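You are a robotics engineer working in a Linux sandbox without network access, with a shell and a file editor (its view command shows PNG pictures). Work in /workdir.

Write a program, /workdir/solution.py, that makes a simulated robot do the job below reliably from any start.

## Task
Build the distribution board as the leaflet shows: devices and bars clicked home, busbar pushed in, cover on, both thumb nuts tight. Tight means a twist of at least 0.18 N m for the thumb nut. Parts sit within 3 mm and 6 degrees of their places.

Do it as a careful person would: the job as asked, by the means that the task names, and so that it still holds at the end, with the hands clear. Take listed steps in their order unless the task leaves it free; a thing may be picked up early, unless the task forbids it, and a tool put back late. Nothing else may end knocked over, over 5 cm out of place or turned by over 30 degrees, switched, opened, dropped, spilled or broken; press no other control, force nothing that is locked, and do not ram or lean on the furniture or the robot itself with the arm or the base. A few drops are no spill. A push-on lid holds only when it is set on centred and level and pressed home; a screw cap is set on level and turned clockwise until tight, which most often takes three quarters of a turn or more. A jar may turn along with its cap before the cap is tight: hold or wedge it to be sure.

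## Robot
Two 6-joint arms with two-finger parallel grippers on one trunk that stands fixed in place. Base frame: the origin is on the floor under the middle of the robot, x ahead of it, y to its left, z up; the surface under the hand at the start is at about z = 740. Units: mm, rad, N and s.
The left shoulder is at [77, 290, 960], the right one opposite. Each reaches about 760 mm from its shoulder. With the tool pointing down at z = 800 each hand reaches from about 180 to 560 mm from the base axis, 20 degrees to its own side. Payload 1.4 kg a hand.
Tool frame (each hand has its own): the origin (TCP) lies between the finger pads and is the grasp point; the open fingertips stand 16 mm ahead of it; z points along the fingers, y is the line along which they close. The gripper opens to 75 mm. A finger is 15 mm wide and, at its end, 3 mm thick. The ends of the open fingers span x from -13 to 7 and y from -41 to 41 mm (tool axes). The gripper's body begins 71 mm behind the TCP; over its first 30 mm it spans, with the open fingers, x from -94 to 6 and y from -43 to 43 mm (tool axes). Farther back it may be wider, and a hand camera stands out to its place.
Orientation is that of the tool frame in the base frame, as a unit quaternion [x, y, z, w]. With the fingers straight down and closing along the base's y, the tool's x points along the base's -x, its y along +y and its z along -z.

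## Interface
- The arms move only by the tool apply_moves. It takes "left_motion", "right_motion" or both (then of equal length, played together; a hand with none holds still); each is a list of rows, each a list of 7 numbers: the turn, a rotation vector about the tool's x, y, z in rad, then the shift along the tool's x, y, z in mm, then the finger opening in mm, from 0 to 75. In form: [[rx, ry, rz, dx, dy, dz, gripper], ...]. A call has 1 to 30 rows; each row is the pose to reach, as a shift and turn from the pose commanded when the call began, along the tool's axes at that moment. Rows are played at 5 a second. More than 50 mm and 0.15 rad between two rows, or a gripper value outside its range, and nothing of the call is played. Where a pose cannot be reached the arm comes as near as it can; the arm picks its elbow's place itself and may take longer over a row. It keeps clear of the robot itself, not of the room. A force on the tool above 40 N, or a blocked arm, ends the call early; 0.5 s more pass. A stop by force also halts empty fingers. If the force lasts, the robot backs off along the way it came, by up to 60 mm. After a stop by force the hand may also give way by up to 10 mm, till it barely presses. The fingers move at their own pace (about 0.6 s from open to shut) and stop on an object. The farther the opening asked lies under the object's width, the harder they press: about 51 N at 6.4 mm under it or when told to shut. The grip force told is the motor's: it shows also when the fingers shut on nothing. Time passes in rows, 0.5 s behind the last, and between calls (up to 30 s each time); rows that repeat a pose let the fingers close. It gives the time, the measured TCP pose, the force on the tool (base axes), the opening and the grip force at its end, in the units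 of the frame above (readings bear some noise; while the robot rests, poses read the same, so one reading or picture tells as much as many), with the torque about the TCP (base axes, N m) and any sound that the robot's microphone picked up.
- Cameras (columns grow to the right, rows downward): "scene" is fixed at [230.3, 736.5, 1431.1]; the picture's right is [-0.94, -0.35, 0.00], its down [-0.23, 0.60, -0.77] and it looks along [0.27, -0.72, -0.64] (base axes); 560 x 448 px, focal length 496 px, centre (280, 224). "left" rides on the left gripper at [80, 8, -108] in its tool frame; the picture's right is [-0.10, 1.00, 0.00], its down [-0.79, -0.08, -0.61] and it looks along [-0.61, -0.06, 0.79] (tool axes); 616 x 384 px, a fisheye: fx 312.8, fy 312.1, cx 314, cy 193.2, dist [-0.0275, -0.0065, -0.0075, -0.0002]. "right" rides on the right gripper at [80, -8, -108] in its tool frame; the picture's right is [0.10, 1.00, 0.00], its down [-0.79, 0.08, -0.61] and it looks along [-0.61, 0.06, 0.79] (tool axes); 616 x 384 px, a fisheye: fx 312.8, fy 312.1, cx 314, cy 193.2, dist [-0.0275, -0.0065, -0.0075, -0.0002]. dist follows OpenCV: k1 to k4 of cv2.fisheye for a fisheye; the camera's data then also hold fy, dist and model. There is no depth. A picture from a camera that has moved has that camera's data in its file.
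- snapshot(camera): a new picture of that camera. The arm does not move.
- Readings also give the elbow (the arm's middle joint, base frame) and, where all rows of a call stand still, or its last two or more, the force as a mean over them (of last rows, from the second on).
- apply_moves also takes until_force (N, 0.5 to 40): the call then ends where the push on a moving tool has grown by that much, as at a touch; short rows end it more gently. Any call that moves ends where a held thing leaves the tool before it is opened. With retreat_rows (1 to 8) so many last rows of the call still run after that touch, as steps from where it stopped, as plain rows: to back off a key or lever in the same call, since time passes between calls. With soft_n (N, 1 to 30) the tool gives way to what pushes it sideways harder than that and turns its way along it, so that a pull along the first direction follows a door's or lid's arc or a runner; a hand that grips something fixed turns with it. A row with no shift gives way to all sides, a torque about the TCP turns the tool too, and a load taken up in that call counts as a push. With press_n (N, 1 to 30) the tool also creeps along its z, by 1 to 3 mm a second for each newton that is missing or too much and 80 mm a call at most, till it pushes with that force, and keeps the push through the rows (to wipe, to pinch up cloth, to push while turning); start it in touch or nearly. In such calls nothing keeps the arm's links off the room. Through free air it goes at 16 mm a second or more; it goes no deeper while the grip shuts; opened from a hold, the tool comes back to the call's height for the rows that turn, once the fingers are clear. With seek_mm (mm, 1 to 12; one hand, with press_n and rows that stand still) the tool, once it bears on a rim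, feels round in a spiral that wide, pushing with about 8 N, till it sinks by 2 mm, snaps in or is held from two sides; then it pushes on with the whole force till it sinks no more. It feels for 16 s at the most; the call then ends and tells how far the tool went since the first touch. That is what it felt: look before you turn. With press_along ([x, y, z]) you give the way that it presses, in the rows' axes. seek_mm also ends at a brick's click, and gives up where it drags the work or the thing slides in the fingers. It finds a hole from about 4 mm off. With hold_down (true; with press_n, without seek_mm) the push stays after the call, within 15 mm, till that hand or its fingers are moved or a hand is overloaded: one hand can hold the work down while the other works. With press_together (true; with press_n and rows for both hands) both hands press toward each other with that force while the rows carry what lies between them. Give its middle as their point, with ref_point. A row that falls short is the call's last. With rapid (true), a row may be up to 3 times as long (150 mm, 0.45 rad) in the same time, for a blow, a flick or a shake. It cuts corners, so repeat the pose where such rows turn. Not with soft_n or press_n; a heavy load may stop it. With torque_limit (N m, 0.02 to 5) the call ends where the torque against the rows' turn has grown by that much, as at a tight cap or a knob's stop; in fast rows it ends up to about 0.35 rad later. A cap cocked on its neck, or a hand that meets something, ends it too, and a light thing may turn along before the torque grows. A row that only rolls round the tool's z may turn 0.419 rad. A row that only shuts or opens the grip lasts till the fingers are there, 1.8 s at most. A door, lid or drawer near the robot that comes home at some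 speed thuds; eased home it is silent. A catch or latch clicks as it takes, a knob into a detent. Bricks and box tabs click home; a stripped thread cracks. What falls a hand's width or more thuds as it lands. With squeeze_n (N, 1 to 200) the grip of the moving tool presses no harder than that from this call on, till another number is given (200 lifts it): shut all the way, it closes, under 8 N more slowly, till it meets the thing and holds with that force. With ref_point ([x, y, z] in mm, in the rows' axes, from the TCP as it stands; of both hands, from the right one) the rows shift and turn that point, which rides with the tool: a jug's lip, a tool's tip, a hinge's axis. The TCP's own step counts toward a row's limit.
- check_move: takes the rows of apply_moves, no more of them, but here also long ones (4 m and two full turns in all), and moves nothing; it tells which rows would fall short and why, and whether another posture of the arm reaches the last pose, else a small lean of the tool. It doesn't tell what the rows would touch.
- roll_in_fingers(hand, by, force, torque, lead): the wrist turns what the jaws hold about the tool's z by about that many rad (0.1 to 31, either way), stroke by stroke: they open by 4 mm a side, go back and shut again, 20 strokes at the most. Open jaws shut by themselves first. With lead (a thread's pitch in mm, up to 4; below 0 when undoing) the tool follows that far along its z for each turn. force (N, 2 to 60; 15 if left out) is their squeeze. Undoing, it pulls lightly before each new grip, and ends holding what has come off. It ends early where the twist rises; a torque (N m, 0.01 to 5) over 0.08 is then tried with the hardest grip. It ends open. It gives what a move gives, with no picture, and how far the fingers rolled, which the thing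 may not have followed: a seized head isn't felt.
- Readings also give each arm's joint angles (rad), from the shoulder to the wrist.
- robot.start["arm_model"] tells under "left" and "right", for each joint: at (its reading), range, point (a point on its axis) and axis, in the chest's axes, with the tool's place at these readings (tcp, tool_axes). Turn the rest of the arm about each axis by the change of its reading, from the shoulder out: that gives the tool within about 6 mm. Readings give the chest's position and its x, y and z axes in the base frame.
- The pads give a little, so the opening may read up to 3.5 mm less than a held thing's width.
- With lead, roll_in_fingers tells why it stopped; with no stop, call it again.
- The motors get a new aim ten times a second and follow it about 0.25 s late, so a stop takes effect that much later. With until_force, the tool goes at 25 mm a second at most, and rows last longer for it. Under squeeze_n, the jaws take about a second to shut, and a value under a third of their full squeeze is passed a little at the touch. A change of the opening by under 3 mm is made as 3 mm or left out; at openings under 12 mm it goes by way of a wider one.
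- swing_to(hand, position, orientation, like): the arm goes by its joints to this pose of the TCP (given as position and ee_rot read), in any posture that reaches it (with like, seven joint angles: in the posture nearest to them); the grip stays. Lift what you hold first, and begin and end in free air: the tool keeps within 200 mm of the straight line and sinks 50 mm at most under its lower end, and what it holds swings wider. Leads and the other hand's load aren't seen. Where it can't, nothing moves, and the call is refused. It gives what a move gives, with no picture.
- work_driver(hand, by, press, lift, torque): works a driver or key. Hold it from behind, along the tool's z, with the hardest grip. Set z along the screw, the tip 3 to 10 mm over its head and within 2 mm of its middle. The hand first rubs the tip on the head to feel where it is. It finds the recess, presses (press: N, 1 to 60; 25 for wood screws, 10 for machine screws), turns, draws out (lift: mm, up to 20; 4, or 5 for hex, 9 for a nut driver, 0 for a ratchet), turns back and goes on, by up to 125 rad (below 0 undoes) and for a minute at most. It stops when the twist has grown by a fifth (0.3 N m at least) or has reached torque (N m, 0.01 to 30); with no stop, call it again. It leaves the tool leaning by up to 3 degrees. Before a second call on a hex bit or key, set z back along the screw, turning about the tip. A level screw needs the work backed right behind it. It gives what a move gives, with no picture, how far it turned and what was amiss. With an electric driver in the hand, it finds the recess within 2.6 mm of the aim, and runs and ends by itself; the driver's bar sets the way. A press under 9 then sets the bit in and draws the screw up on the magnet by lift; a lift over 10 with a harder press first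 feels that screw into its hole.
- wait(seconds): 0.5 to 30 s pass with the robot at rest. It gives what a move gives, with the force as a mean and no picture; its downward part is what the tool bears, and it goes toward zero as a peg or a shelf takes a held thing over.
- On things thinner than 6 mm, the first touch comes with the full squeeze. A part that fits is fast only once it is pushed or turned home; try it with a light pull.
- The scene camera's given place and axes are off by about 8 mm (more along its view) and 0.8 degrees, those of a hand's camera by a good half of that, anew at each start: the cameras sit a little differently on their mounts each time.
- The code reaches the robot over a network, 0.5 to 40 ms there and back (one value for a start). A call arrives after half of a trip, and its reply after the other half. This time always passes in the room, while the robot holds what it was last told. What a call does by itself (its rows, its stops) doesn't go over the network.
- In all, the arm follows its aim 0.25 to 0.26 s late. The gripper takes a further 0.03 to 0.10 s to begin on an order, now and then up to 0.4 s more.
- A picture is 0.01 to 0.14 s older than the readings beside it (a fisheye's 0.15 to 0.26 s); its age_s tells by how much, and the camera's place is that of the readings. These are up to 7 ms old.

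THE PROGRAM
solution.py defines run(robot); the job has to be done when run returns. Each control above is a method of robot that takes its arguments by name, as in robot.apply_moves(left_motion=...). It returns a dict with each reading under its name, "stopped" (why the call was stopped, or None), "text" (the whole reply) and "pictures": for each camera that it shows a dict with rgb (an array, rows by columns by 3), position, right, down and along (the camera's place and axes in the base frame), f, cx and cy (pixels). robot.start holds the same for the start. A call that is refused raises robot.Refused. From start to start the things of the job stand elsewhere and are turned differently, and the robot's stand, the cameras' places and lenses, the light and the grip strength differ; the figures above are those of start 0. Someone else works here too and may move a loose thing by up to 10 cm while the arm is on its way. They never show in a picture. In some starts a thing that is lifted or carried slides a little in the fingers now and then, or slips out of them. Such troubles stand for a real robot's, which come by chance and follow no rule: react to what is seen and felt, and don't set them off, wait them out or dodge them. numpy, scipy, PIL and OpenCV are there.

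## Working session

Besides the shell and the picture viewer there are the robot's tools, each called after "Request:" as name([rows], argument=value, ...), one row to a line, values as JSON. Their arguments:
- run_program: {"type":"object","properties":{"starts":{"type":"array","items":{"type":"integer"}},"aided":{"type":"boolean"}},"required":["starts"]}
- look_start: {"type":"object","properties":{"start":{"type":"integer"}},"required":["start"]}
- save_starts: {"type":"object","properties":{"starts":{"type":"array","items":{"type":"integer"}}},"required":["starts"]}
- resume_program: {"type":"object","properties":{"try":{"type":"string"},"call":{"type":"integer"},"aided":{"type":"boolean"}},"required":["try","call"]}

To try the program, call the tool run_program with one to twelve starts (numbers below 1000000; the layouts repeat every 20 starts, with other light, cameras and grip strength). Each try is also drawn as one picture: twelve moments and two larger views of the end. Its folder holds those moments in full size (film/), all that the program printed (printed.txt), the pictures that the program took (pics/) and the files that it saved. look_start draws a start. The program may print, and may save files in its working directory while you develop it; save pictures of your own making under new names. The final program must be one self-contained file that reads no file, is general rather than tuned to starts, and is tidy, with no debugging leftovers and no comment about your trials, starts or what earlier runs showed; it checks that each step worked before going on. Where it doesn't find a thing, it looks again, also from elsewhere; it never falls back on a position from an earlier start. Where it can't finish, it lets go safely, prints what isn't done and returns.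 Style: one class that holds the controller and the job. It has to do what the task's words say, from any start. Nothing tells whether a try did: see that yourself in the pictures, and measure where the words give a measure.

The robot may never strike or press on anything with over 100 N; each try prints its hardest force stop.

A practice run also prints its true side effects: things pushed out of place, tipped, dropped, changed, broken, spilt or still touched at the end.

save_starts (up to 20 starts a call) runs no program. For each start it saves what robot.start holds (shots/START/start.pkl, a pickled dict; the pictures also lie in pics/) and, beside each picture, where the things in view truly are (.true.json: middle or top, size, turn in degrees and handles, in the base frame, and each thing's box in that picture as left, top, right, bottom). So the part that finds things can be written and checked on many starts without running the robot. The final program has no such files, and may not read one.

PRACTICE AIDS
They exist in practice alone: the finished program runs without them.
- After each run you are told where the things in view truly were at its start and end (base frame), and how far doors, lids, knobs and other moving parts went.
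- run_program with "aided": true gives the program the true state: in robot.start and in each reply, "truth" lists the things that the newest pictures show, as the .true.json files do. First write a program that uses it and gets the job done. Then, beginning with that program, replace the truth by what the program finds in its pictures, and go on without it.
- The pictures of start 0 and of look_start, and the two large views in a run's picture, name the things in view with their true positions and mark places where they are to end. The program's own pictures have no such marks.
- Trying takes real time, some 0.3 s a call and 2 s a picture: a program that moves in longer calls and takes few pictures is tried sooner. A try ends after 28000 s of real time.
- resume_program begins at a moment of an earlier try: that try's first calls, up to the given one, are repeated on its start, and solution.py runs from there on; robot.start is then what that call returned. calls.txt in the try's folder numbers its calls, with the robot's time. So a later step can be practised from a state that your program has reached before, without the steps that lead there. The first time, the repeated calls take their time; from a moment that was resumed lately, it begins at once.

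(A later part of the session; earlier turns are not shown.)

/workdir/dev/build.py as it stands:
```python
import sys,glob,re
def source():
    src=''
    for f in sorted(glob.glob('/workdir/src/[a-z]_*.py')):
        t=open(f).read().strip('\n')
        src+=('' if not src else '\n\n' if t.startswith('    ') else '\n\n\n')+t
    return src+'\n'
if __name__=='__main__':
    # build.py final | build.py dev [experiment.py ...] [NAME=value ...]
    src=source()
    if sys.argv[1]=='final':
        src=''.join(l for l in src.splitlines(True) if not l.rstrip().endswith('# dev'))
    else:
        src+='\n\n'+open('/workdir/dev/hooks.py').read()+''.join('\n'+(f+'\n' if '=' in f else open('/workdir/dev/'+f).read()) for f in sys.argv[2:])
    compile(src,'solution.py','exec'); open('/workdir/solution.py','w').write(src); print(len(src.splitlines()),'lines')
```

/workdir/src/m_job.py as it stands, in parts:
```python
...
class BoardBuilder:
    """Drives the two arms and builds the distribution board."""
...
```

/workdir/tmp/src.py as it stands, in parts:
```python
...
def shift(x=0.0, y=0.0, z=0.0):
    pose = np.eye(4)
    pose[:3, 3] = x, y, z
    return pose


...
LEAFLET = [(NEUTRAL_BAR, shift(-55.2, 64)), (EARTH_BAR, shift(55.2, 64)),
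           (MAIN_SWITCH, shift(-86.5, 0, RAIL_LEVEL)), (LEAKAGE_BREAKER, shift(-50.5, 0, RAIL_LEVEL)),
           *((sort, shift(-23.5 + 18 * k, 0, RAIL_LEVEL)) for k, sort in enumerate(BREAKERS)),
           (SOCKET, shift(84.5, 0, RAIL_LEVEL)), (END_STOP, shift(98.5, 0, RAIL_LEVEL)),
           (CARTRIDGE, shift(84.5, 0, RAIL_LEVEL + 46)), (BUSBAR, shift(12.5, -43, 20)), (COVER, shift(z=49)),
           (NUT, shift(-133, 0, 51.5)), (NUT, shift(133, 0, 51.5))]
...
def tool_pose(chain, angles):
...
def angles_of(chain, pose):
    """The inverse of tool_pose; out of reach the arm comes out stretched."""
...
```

```bash
cd /workdir; for r in 312 0; do echo == $r; grep -A16 "DROP force all" runs/044_start$r/log.txt | cut -c1-170; done; grep -B12 "SEARCH 0" runs/044_start0/log.txt | cut -c1-170;  grep -B12 "SEARCH 0" runs/044_start11/log.txt | cut -c1-170
```

```text
== 312
348.4 DROP force all miss
353.8   #242 r 21 rows [494.9 -15.2 810.7] err [2.4 5.2 5.3] F [1.3 0.1 1.7] w 23.10 g 58.90  
356.0   #243 r 8 rows [486.2  -7.8 812.9] err [ 1.2  5.  14.4] F [-1.6 -0.2  2.4] w 23.10 g 58.70  
356.0 NUT step 822 -12 [-9.37 -3.69 -0.85  0.53] -0.02 23.1 
357.8   #244 r 6 rows [486.7  -2.1 815.9] err [ 0.4  6.9 12.5] F [-4.2 -2.3  3.1] w 23.10 g 58.70  
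357.8 NUT step 860 -50 [-7.97 -4.62 -1.31  0.42] 0.00 23.1 
363.2   #245 r 21 rows [498.2  -5.2 813.5] err [0.7 0.7 0.9] F [ 0.3 -0.3  0.2] w 23.10 g 59.40  
365.4   #246 r 8 rows [496.1  -5.5 813.6] err [11.1  7.3 15.1] F [-0.4 -0.4  3.3] w 23.10 g 59.30  
365.4 NUT step 912 -12 [0.59 0.53 0.61 0.67] 0.00 23.1 
367.1   #247 r 6 rows [494.6  -3.4 817.5] err [ 8.3  5.6 14.1] F [1.5 2.  3.1] w 23.10 g 58.90  
367.1 NUT step 950 -50 [-1.08  0.77  0.71  0.58] 0.02 23.1 
372.5   #248 r 21 rows [498.3  -5.1 814.3] err [0.8 0.8 1.7] F [-0.1  0.3  0.4] w 23.10 g 59.00  
374.7   #249 r 8 rows [495.4  -4.4 814.2] err [10.4  8.4 15.7] F [-2.4 -1.9  2.6] w 23.10 g 59.00  
374.7 NUT step 1002 -12 [-0.31  1.46  1.16  0.72] 0.04 23.1 
376.4   #250 r 6 rows [495.2  -4.1 818.3] err [ 8.9  4.9 14.9] F [-0.9 -0.5  2.9] w 23.10 g 58.60  
376.4 NUT step 1040 -50 [-0.08  0.76  1.51  0.54] 0.01 23.1 
381.9   #251 r 21 rows [497.8  -5.4 813.6] err [0.3 0.5 1. ] F [-1.2  0.1  1.2] w 23.10 g 58.90  
== 0
379.8 DROP force all miss
385.4   #267 l 24 rows [494.1  42.6 824. ] err [ 0.4 -1.4  1.5] F [-2.5  1.8  0.4] w 35.70 g 0.10  
388.3   #268 l 9 rows [478.3  24.1 823.8] err [-5.5 -6.5  6.3] F [-1.5  0.1  2.5] w 0.00 g 39.20  
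388.3 NUT MISSED 0
392.0   #269 l 13 rows [482.   41.6 821.5] err [ 4.5 -1.3  3.9] F [0.7 0.1 0.7] w 24.30 g 50.80  
393.9   #270 l 7 rows [486.1  51.4 820.7] err [-2.3  2.3  9.4] F [-4.4  2.5  3.4] w 24.30 g 51.20  
393.9 NUT step 872 -17 [ 7.08 -8.03 -1.6   0.44] 0.05 24.3 
395.8   #271 l 7 rows [495.4  54.  820.4] err [4.5 4.9 9.3] F [-0.8  1.6  2.4] w 24.30 g 50.80  
395.8 NUT step 924 -69 [ 5.45 -6.22 -1.74  1.1 ] 0.07 24.3 
397.4   #272 l 5 rows [500.5  51.5 820. ] err [8.  3.2 9.1] F [-0.4  2.4  1.6] w 24.30 g 50.50  
397.4 NUT step 955 -100 [ 4.14 -6.1  -1.96  0.73] 0.08 24.3 
402.7   #273 l 24 rows [494.1  43.8 824.5] err [ 0.4 -0.2  2. ] F [-0.6  1.5  0.3] w 35.30 g 0.10  
405.5   #274 l 9 rows [494.3  43.8 824.9] err [0.  0.6 2.8] F [-1.   0.4 -0.1] w 24.50 g 51.20  
407.4   #275 l 7 rows [494.1  44.1 824.8] err [ 6.2 -3.8 13.5] F [ 0.6 -0.4  2.9] w 24.50 g 51.00  
407.4 NUT step 1007 28 [0.   0.56 2.2  0.5 ] 0.03 24.5 
409.4   #276 l 7 rows [495.   45.  824.9] err [ 6.3 -4.2 13.6] F [ 1.3 -0.9  4.5] w 24.50 g 51.40  
409.4 NUT step 1059 -24 [-0.61  0.89  2.31  0.4 ] 0.03 24.5 
174.9   #123 r 13 rows [ 585.9 -452.5  804.5] err [-1.   1.7  2.3] F [-3.   0.9 -0.3] w 0.00 g 34.40  
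175.6   #124 r 1 rows [ 586.  -452.9  805. ] err [-0.8  1.3  2.7] F [-0.5  0.2  0.5] w 0.00 g 35.00  
175.6   #125 view 36 right
175.6 refit cover 0.42 0.97 836.00 [-0.63 -0.06  3.5 ] 0.51
177.7   #126 r 4 rows [ 589.7 -454.3  766.3] err [0.4 0.6 2.3] F [-3.3  0.4  0.6] w 0.00 g 35.20  
177.7 servo [0.3  0.63 2.26] [ 0.44 -0.3   0.02]
178.5   #127 r 1 rows [ 589.5 -454.   763.5] err [0.4 1.4 1. ] F [-2.6 -1.5  0.9] w 0.00 g 34.90  
178.5 servo [ 0.16  0.93 -0.55] [-0.04  0.01 -0.1 ]
179.6   #128 r 2 rows [ 586.4 -455.2  757.8] err [11.9 -5.4 22.6] F [ 2.4 -0.1  5.4] w 0.00 g 34.60  
182.4   #129 r 11 rows [ 542.6 -437.1  757.4] err [23.4 -8.2 18. ] F [ 3.7 -0.6  3.8] w 0.00 g 35.00  
183.9   #130 r 5 rows [ 541.8 -438.6  782.7] err [-1.1 -0.2 -3.7] F [ 1.6  0.1 -0.9] w 0.00 g 34.30  
183.9 CHECKPOINT step 130
183.9 SEARCH 0 ['cover']
176.6   #124 r 1 rows [ 648.9 -506.5  802.8] err [ 0.5 -0.5  2.5] F [-0.2  0.2  0.2] w 0.00 g 43.20  
176.6   #125 view 37 right
176.6 refit cover 0.45 0.95 813.50 [-2.73 -0.85  4.48] 0.38
178.7   #126 r 4 rows [ 651.9 -509.4  767. ] err [-1.2  1.3  2.4] F [-1.8  1.  -0.1] w 0.00 g 42.60  
178.7 servo [-1.16  1.33  2.39] [0.03 0.18 0.06]
179.4   #127 r 1 rows [ 653.4 -510.1  765.6] err [-0.5  1.5  2.6] F [-1.6  0.3  0.1] w 0.00 g 43.00  
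179.4 servo [0.31 0.6  0.96] [0.27 0.12 0.18]
180.3   #128 r 2 rows [ 652.3 -509.1  757.9] err [18.4 -6.1 33.7] F [-1.   0.3  5.1] w 0.00 g 43.30  
185.7   #129 r 24 rows [ 551.3 -473.8  757. ] err [26.8 -9.9 24.4] F [ 2.2 -0.6  2.4] w 0.00 g 43.10  
187.0   #130 r 4 rows [ 531.2 -466.9  756.8] err [25.7 -9.8 22.9] F [ 1.1 -2.2  2.8] w 0.00 g 43.20  
188.5   #131 r 5 rows [ 533.2 -468.2  782. ] err [-1.4  0.5 -3.1] F [-0.2 -0.7 -0.8] w 0.00 g 43.10  
188.5 CHECKPOINT step 131
188.5 SEARCH 0 ['cover']
```

```bash
cd /workdir; cat > dev/jam.py <<'E'
LEAFLET[:]=LEAFLET[-3:]+LEAFLET[:-3]
BoardBuilder.part_to_clear=lambda s:None
_cp=BoardBuilder.checkpoint
def _cp2(self,tag,**k):
    if len(self.mounted)>=3: LEAFLET[3:]=[]; self.loose=[]; raise ValueError('test over')
    _cp(self,tag,**k)
BoardBuilder.checkpoint=_cp2
_F=dict(done=set(),off=0)
_ga=BoardBuilder.grip_anew; _play=BoardBuilder.play
def _grip_anew(self,arm,seat,start):
    n=len(self.mounted)
    if n not in _F['done'] and self.turned>(0,700,1900)[n]: _F['done'].add(n); _F['off']=4; self.log('DROP force all miss')
    _ga(self,arm,seat,start); _F['off']=0
def _play2(self,arm,path,openings=None):
    if _F['off']>0:
        path=list(path)
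        for k in range(len(path)-6 if _F['off']==4 else 0,len(path)):
            path[k]=angles_of(arm.chain,shift(z=28)@tool_pose(arm.chain,np.array(path[k])))
        _F['off']-=1
    return _play(self,arm,path,openings)
BoardBuilder.grip_anew=_grip_anew; BoardBuilder.play=_play2
E
python dev/build.py dev jam.py LIMIT=1300
```

```text
2534 lines
```

Request:
run_program(starts=[312,0,11,7], aided=true)

```text
start 312: the program ran to its end; ended at 1080 s after 698 calls; force stops 0; side effects: none; picture: runs/045_start312/film.png
truly, at the start (base frame, mm): comb busbar middle [638.0, -38.0, 747.0], turned -99.0 degrees; board cover middle [619.0, -477.0, 751.0], turned -13.0 degrees; main switch middle [670.0, 149.0, 758.0], turned -36.0 degrees; earth leakage breaker middle [548.0, 127.0, 777.0], turned -85.0 degrees; circuit breaker middle [441.0, 268.0, 777.0], turned -82.0 degrees; circuit breaker middle [495.0, 73.0, 777.0], turned -96.0 degrees; circuit breaker middle [451.0, 127.0, 777.0], turned -97.0 degrees; circuit breaker middle [347.0, 188.0, 777.0], turned -92.0 degrees; circuit breaker middle [439.0, 186.0, 777.0], turned -60.0 degrees; circuit breaker middle [630.0, 63.0, 777.0], turned -76.0 degrees; arrester socket middle [366.0, -186.0, 749.0], turned 108.0 degrees; end stop middle [634.0, -284.0, 745.0], turned 118.0 degrees; arrester cartridge middle [363.0, -98.0, 747.0], turned 3.0 degrees; neutral bar middle [626.0, -196.0, 747.0], turned 59.0 degrees; earth bar middle [302.0, -46.0, 747.0], turned -173.0 degrees; thumb nut middle [568.0, -334.0, 746.0], turned 52.0 degrees
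truly, at the end (base frame, mm): comb busbar middle [638.0, -38.0, 747.0], turned -99.0 degrees; board cover middle [496.0, -131.0, 809.0], turned -90.0 degrees; main switch middle [670.0, 149.0, 758.0], turned -36.0 degrees; earth leakage breaker middle [548.0, 127.0, 777.0], turned -85.0 degrees; circuit breaker middle [441.0, 268.0, 777.0], turned -82.0 degrees; circuit breaker middle [495.0, 73.0, 777.0], turned -96.0 degrees; circuit breaker middle [451.0, 127.0, 777.0], turned -97.0 degrees; circuit breaker middle [347.0, 188.0, 777.0], turned -92.0 degrees; circuit breaker middle [439.0, 186.0, 777.0], turned -60.0 degrees; circuit breaker middle [630.0, 63.0, 777.0], turned -76.0 degrees; arrester socket middle [366.0, -186.0, 749.0], turned 108.0 degrees; end stop middle [634.0, -284.0, 745.0], turned 118.0 degrees; arrester cartridge middle [363.0, -98.0, 747.0], turned 3.0 degrees; neutral bar middle [626.0, -196.0, 747.0], turned 59.0 degrees; earth bar middle [302.0, -46.0, 747.0], turned -173.0 degrees; thumb nut middle [495.0, -262.0, 807.0], turned 7.0 degrees
Traceback (most recent call last):
  File "solution.py", line 2451, in work
    self.build()
    ~~~~~~~~~~^^
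  File "solution.py", line 2431, in build
    self.checkpoint("step")  # dev
    ~~~~~~~~~~~~~~~^^^^^^^^
  File "solution.py", line 2516, in _cp2
    if len(self.mounted)>=3: LEAFLET[3:]=[]; self.loose=[]; raise ValueError('test over')
                                                            ^^^^^^^^^^^^^^^^^^^^^^^^^^^^^
ValueError: test over
Stopped: test over

start 0: the program ran to its end; ended at 935 s after 603 calls; force stops 0; side effects: none; picture: runs/045_start0/film.png
truly, at the start (base frame, mm): comb busbar middle [634.0, -9.0, 747.0], turned -99.0 degrees; board cover middle [593.0, -426.0, 751.0], turned 4.0 degrees; main switch middle [457.0, 382.0, 758.0], turned 11.0 degrees; earth leakage breaker middle [328.0, -39.0, 758.0], turned 179.0 degrees; circuit breaker middle [635.0, 300.0, 777.0], turned -114.0 degrees; circuit breaker middle [533.0, 124.0, 777.0], turned -89.0 degrees; circuit breaker middle [350.0, 192.0, 777.0], turned -97.0 degrees; circuit breaker middle [389.0, 286.0, 777.0], turned -90.0 degrees; circuit breaker middle [349.0, 122.0, 777.0], turned -84.0 degrees; circuit breaker middle [495.0, 176.0, 777.0], turned -61.0 degrees; arrester socket middle [341.0, -409.0, 749.0], turned 178.0 degrees; end stop middle [242.0, -192.0, 745.0], turned -166.0 degrees; arrester cartridge middle [332.0, -146.0, 747.0], turned -19.0 degrees; neutral bar middle [546.0, -283.0, 747.0], turned -140.0 degrees; earth bar middle [624.0, 142.0, 747.0], turned 73.0 degrees; thumb nut middle [386.0, -252.0, 746.0], turned -71.0 degrees
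truly, at the end (base frame, mm): comb busbar middle [634.0, -9.0, 747.0], turned -99.0 degrees; board cover middle [494.0, -81.0, 809.0], turned -90.0 degrees; main switch middle [457.0, 382.0, 758.0], turned 11.0 degrees; earth leakage breaker middle [328.0, -39.0, 758.0], turned 179.0 degrees; circuit breaker middle [635.0, 300.0, 777.0], turned -114.0 degrees; circuit breaker middle [533.0, 124.0, 777.0], turned -89.0 degrees; circuit breaker middle [350.0, 192.0, 777.0], turned -97.0 degrees; circuit breaker middle [389.0, 286.0, 777.0], turned -90.0 degrees; circuit breaker middle [349.0, 122.0, 777.0], turned -84.0 degrees; circuit breaker middle [495.0, 176.0, 777.0], turned -61.0 degrees; arrester socket middle [341.0, -409.0, 749.0], turned 178.0 degrees; end stop middle [242.0, -192.0, 745.0], turned -166.0 degrees; arrester cartridge middle [332.0, -146.0, 747.0], turned -19.0 degrees; neutral bar middle [546.0, -283.0, 747.0], turned -140.0 degrees; earth bar middle [624.0, 142.0, 747.0], turned 73.0 degrees; thumb nut middle [495.0, 52.0, 807.0], turned 57.0 degrees
Traceback (most recent call last):
  File "solution.py", line 2451, in work
    self.build()
    ~~~~~~~~~~^^
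  File "solution.py", line 2431, in build
    self.checkpoint("step")  # dev
    ~~~~~~~~~~~~~~~^^^^^^^^
  File "solution.py", line 2516, in _cp2
    if len(self.mounted)>=3: LEAFLET[3:]=[]; self.loose=[]; raise ValueError('test over')
                                                            ^^^^^^^^^^^^^^^^^^^^^^^^^^^^^
ValueError: test over
Stopped: test over

start 11: the program ran to its end; ended at 976 s after 586 calls; force stops 0; side effects: none; picture: runs/045_start11/film.png
truly, at the start (base frame, mm): comb busbar middle [661.0, -84.0, 747.0], turned 91.0 degrees; board cover middle [656.0, -487.0, 751.0], turned 0.0 degrees; main switch middle [533.0, 364.0, 758.0], turned 118.0 degrees; earth leakage breaker middle [709.0, 340.0, 758.0], turned -179.0 degrees; circuit breaker middle [627.0, 269.0, 777.0], turned -92.0 degrees; circuit breaker middle [604.0, 161.0, 777.0], turned -82.0 degrees; circuit breaker middle [480.0, 153.0, 777.0], turned -99.0 degrees; circuit breaker middle [369.0, 209.0, 777.0], turned -91.0 degrees; circuit breaker middle [473.0, 219.0, 777.0], turned -93.0 degrees; circuit breaker middle [529.0, 278.0, 777.0], turned -104.0 degrees; arrester socket middle [418.0, -82.0, 749.0], turned -168.0 degrees; end stop middle [385.0, 62.0, 745.0], turned 62.0 degrees; arrester cartridge middle [456.0, -323.0, 747.0], turned 5.0 degrees; neutral bar middle [629.0, -267.0, 747.0], turned -156.0 degrees; earth bar middle [292.0, 120.0, 747.0], turned -91.0 degrees; thumb nut middle [347.0, -200.0, 746.0], turned 179.0 degrees
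truly, at the end (base frame, mm): comb busbar middle [661.0, -84.0, 747.0], turned 91.0 degrees; board cover middle [545.0, -80.0, 809.0], turned -90.0 degrees; main switch middle [533.0, 364.0, 758.0], turned 118.0 degrees; earth leakage breaker middle [709.0, 340.0, 758.0], turned -179.0 degrees; circuit breaker middle [627.0, 269.0, 777.0], turned -92.0 degrees; circuit breaker middle [604.0, 161.0, 777.0], turned -82.0 degrees; circuit breaker middle [480.0, 153.0, 777.0], turned -99.0 degrees; circuit breaker middle [369.0, 209.0, 777.0], turned -91.0 degrees; circuit breaker middle [473.0, 219.0, 777.0], turned -93.0 degrees; circuit breaker middle [529.0, 278.0, 777.0], turned -104.0 degrees; arrester socket middle [418.0, -82.0, 749.0], turned -168.0 degrees; end stop middle [385.0, 62.0, 745.0], turned 62.0 degrees; arrester cartridge middle [456.0, -323.0, 747.0], turned 5.0 degrees; neutral bar middle [629.0, -267.0, 747.0], turned -156.0 degrees; earth bar middle [292.0, 120.0, 747.0], turned -91.0 degrees; thumb nut middle [545.0, 52.0, 807.0], turned 171.0 degrees
Traceback (most recent call last):
  File "solution.py", line 2451, in work
    self.build()
    ~~~~~~~~~~^^
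  File "solution.py", line 2431, in build
    self.checkpoint("step")  # dev
    ~~~~~~~~~~~~~~~^^^^^^^^
  File "solution.py", line 2516, in _cp2
    if len(self.mounted)>=3: LEAFLET[3:]=[]; self.loose=[]; raise ValueError('test over')
                                                            ^^^^^^^^^^^^^^^^^^^^^^^^^^^^^
ValueError: test over
Stopped: test over

start 7: the program ran to its end; ended at 905 s after 558 calls; force stops 0; side effects: none; picture: runs/045_start7/film.png
truly, at the start (base frame, mm): comb busbar middle [635.0, 103.0, 747.0], turned 99.0 degrees; board cover middle [632.0, -332.0, 751.0], turned 34.0 degrees; main switch middle [334.0, 1.0, 758.0], turned 176.0 degrees; earth leakage breaker middle [444.0, 489.0, 758.0], turned -161.0 degrees; circuit breaker middle [580.0, 406.0, 777.0], turned -108.0 degrees; circuit breaker middle [466.0, 236.0, 777.0], turned -87.0 degrees; circuit breaker middle [570.0, 256.0, 777.0], turned -65.0 degrees; circuit breaker middle [352.0, 306.0, 777.0], turned -68.0 degrees; circuit breaker middle [335.0, 242.0, 777.0], turned -94.0 degrees; circuit breaker middle [442.0, 324.0, 777.0], turned -127.0 degrees; arrester socket middle [336.0, -170.0, 749.0], turned 120.0 degrees; end stop middle [329.0, -89.0, 745.0], turned 21.0 degrees; arrester cartridge middle [338.0, -281.0, 747.0], turned 64.0 degrees; neutral bar middle [649.0, -145.0, 747.0], turned -29.0 degrees; earth bar middle [328.0, 111.0, 747.0], turned 14.0 degrees; thumb nut middle [498.0, -158.0, 746.0], turned -129.0 degrees
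truly, at the end (base frame, mm): comb busbar middle [635.0, 103.0, 747.0], turned 99.0 degrees; board cover middle [494.0, 21.0, 809.0], turned -90.0 degrees; main switch middle [334.0, 1.0, 758.0], turned 176.0 degrees; earth leakage breaker middle [444.0, 489.0, 758.0], turned -161.0 degrees; circuit breaker middle [580.0, 406.0, 777.0], turned -108.0 degrees; circuit breaker middle [466.0, 236.0, 777.0], turned -87.0 degrees; circuit breaker middle [570.0, 256.0, 777.0], turned -65.0 degrees; circuit breaker middle [352.0, 306.0, 777.0], turned -68.0 degrees; circuit breaker middle [335.0, 242.0, 777.0], turned -94.0 degrees; circuit breaker middle [442.0, 324.0, 777.0], turned -127.0 degrees; arrester socket middle [336.0, -170.0, 749.0], turned 120.0 degrees; end stop middle [329.0, -89.0, 745.0], turned 21.0 degrees; arrester cartridge middle [338.0, -281.0, 747.0], turned 64.0 degrees; neutral bar middle [649.0, -145.0, 747.0], turned -29.0 degrees; earth bar middle [328.0, 111.0, 747.0], turned 14.0 degrees; thumb nut middle [495.0, 152.0, 807.0], turned 61.0 degrees
Traceback (most recent call last):
  File "solution.py", line 2451, in work
    self.build()
    ~~~~~~~~~~^^
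  File "solution.py", line 2431, in build
    self.checkpoint("step")  # dev
    ~~~~~~~~~~~~~~~^^^^^^^^
  File "solution.py", line 2516, in _cp2
    if len(self.mounted)>=3: LEAFLET[3:]=[]; self.loose=[]; raise ValueError('test over')
                                                            ^^^^^^^^^^^^^^^^^^^^^^^^^^^^^
ValueError: test over
Stopped: test over
```

```bash
cd /workdir; for r in 312 0 11 7; do echo == $r; grep -E "DROP|NUT MISSED|RESUME|LOST|FOUND thumb|CHECKPOINT|NUT ends|NUT top|PLAN thumb|SEARCH|REPLAN|BLOCKED|GONE" runs/045_start$r/log.txt | grep -v "MISSED [012]" | tail -n +6| cut -c1-150; python - <<E
import re
L=[l for l in open('runs/045_start$r/log.txt') if 'NUT step' in l or 'CHECKPOINT' in l]+['CHECKPOINT']
for a,b in zip(L,L[1:]):
    if 'NUT step' in a and 'CHECKPOINT' in b: print('   last',a.strip())
E
done
```

```text
== 312
232.3 PLAN thumb nut right 20.42 w 25.30 lean 30.00 30.00 skew 0 at [ 480. -289.  746.] seat real 206 cpu 43
269.6 NUT top 12.68 [-0.03 -0.  ]
277.8 NUT ends 40 -50
354.3 DROP force all miss
369.1 NUT MISSED 3
369.1 LOST thumb nut 0.0 25.30
372.4 CHECKPOINT step 259
372.4 SEARCH 0 ['thumb nut']
399.0 FOUND thumb nut [499.22  19.63 810.83] [0.01 0.01 1.  ] 0.62 0.42
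399.0 RESUME NUT 14.35 True 770 [ 1.39 -0.69  5.08]
430.3 NUT ends 35 -55
593.6 CHECKPOINT step 362
593.6 PLAN thumb nut right 11.07 w 25.30 lean 15.00 15.00 skew 0 at [ 586. -315.  746.] seat real 448 cpu 63
622.8 NUT top 12.00 [ 0.41 -0.64]
704.6 NUT top 13.19 [-0.26  0.45]
787.4 NUT top 13.62 [-0.51  0.81]
795.2 NUT ends 115 -110
949.4 DROP force all miss
971.5 NUT MISSED 3
971.5 LOST thumb nut 0.0 25.30
975.0 CHECKPOINT step 630
975.0 SEARCH 0 ['thumb nut']
1004.9 FOUND thumb nut [ 506.82 -245.82  807.35] [-0.  0.  1.] 0.63 0.51
1004.9 RESUME NUT 10.61 True 1910 [-2.53 -0.26  1.6 ]
1031.4 NUT ends 75 -105
   last 354.3 NUT step 770 -50 [-1.58 -0.21  1.38  0.52] 0.06 23.1
   last 590.2 NUT step 2193 17 [-0.38 -2.42 -0.08  2.99] 0.58 23.1
   last 949.4 NUT step 1910 -110 [-1.06  0.49 -1.59  0.54] 0.03 23.4
   last 1073.6 NUT step 2201 69 [ 1.06 -0.68  0.07  3.07] 0.52 23.4
== 0
284.4 CHECKPOINT step 239
284.4 PLAN thumb nut right 18.939873 w 25.30 lean 0.00 0.00 skew 0 at [ 384. -252.  746.] [ 280. -100.  740.] real 247 cpu 53
309.9 CHECKPOINT step 256
309.9 PLAN thumb nut left 10.90 w 25.30 lean 15.00 15.00 skew 0 at [281. -99. 746.] seat real 264 cpu 57
340.1 NUT top 12.29 [-0.32  0.2 ]
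346.1 NUT ends 75 -105
413.0 DROP force all miss
432.6 NUT MISSED 3
432.6 LOST thumb nut 0.0 25.30
436.0 CHECKPOINT step 325
436.0 SEARCH 0 ['thumb nut']
455.8 FOUND thumb nut [491.8   54.43 809.91] [0.01 0.   1.  ] 0.59 0.81
455.8 RESUME NUT 10.51 True 825 [ 0.43 -0.9   4.16]
480.7 NUT ends 75 -105
627.3 CHECKPOINT step 433
627.3 PLAN thumb nut right 16.87 w 25.30 lean 30.00 30.00 skew 0 at [ 648. -294.  746.] seat real 470 cpu 77
656.7 NUT top 12.61 [ 0.01 -0.13]
665.9 NUT ends 60 -120
825.8 DROP force all miss
845.5 NUT MISSED 3
845.5 LOST thumb nut 0.0 25.30
848.9 CHECKPOINT step 542
848.9 SEARCH 0 ['thumb nut']
873.5 FOUND thumb nut [ 494.32 -210.66  807.28] [ 0.01 -0.03  1.  ] 0.66 0.58
873.5 RESUME NUT 9.61 True 1920 [0.45 0.39 1.53]
896.3 NUT ends 15 -165
   last 413.0 NUT step 825 -105 [-2.87  1.04 -0.11  0.02] 0.08 24.7
   last 623.9 NUT step 2246 19 [ 1.44 -1.18  0.74  4.26] 0.62 23.0
   last 825.8 NUT step 1920 -120 [-1.13 -2.35 -0.05  0.08] 0.07 23.2
   last 929.3 NUT step 2213 -113 [-1.76  3.57  0.65  2.94] 0.59 23.2
== 11
252.3 CHECKPOINT step 191
284.6 CHECKPOINT step 229
284.6 PLAN thumb nut left 22.76 w 25.30 lean 35.00 35.00 skew 0 at [ 350. -205.  746.] seat real 247 cpu 52
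320.6 NUT top 13.32 [-0.94 -0.52]
328.5 NUT ends 35 -55
405.2 DROP force all miss
420.2 NUT MISSED 3
420.2 LOST thumb nut 0.0 25.30
423.3 CHECKPOINT step 300
423.3 SEARCH 0 ['thumb nut']
450.4 FOUND thumb nut [551.32  47.61 808.83] [-0.01 -0.    1.  ] 0.59 0.58
450.4 RESUME NUT 21.08 True 775 [1.32 0.6  3.08]
479.5 NUT ends 35 -55
644.1 CHECKPOINT step 403
644.1 PLAN thumb nut right 10.14 w 25.30 lean 10.00 10.00 skew 0 at [ 433. -184.  746.] seat real 499 cpu 72
670.0 NUT top 13.02 [-0.02  0.27]
683.2 NUT ends 150 -75
855.1 DROP force all miss
877.0 NUT MISSED 3
877.0 LOST thumb nut 0.0 25.30
880.1 CHECKPOINT step 520
880.1 SEARCH 0 ['thumb nut']
911.7 FOUND thumb nut [ 547.9  -217.41  807.55] [ 0.01 -0.02  1.  ] 0.66 0.61
911.7 RESUME NUT 10.07 True 2100 [-0.82 -0.02  1.8 ]
936.5 NUT ends 50 -175
   last 405.2 NUT step 775 -55 [ 3.   -1.37  0.72  0.32] 0.02 23.1
   last 640.6 NUT step 2219 -4 [0.96 1.67 0.73 2.9 ] 0.52 23.0
   last 855.1 NUT step 2100 -75 [ 0.26 -0.31 -1.28  0.89] 0.08 23.1
   last 968.2 NUT step 2281 44 [-2.33  1.    0.25  4.5 ] 0.80 23.7
== 7
217.6 PLAN thumb nut right 17.918083 w 25.30 lean 0.00 0.00 skew 0 at [ 491. -169.  746.] [280.  60. 740.] real 196 cpu 43
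248.5 CHECKPOINT step 198
248.5 PLAN thumb nut left 9.85 w 25.30 lean 15.00 15.00 skew 0 at [280.  60. 746.] seat real 221 cpu 47
280.2 NUT top 13.09 [-0.37  0.02]
287.0 NUT ends 125 -100
346.6 DROP force all miss
368.6 NUT MISSED 3
368.6 LOST thumb nut 0.0 25.30
371.7 CHECKPOINT step 264
371.7 SEARCH 0 ['thumb nut']
404.7 FOUND thumb nut [495.29 142.82 808.8 ] [-0.  0.  1.] 0.59 0.52
404.7 RESUME NUT 9.47 True 775 [0.9  0.24 3.05]
428.9 NUT ends 80 -100
569.4 CHECKPOINT step 366
569.4 PLAN thumb nut right 23.854027 w 25.30 lean 45.00 45.00 skew 0 at [636. -34. 746.] [ 520. -320.  740.] real 431 cpu 67
603.9 CHECKPOINT step 390
603.9 PLAN thumb nut right 10.88 w 25.30 lean 15.00 15.00 skew 0 at [ 518. -320.  746.] seat real 453 cpu 71
627.8 NUT top 12.81 [-0.01  0.1 ]
635.4 NUT ends 65 -115
795.1 DROP force all miss
815.0 NUT MISSED 3
815.0 LOST thumb nut 0.0 25.30
818.2 CHECKPOINT step 495
818.2 SEARCH 0 ['thumb nut']
840.0 FOUND thumb nut [ 488.59 -123.18  806.9 ] [-0.   -0.01  1.  ] 0.66 0.48
840.0 RESUME NUT 10.64 True 1915 [0.29 0.26 1.15]
865.5 NUT ends 40 -140
   last 346.6 NUT step 775 -100 [ 0.38 -1.37  0.31 -0.05] 0.04 24.8
   last 566.2 NUT step 2199 16 [-2.08  1.58  0.56  3.54] 0.63 23.3
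   last 795.1 NUT step 1915 -115 [ 0.07 -1.45 -0.05  0.08] 0.08 23.2
   last 898.7 NUT step 2206 -111 [ 1.35  3.9  -0.31  2.75] 0.53 23.2
```

```bash
cd /workdir; cp -r src tmp/src_1555; python dev/build.py final; cp solution.py tmp/final_1555.py; grep -n "self.log\|checkpoint\|probe\|# dev\|open(" solution.py
```

```text
2424 lines
434:    probes = pixels[keep, None] + offsets[:, None] * across[keep, None]
436:                                   cast_scene([(form, pose), *others], rays(view.lens, probes).reshape(-1, 3)))
446:    shown &= wide & in_sight(view, probes).all(1)
```

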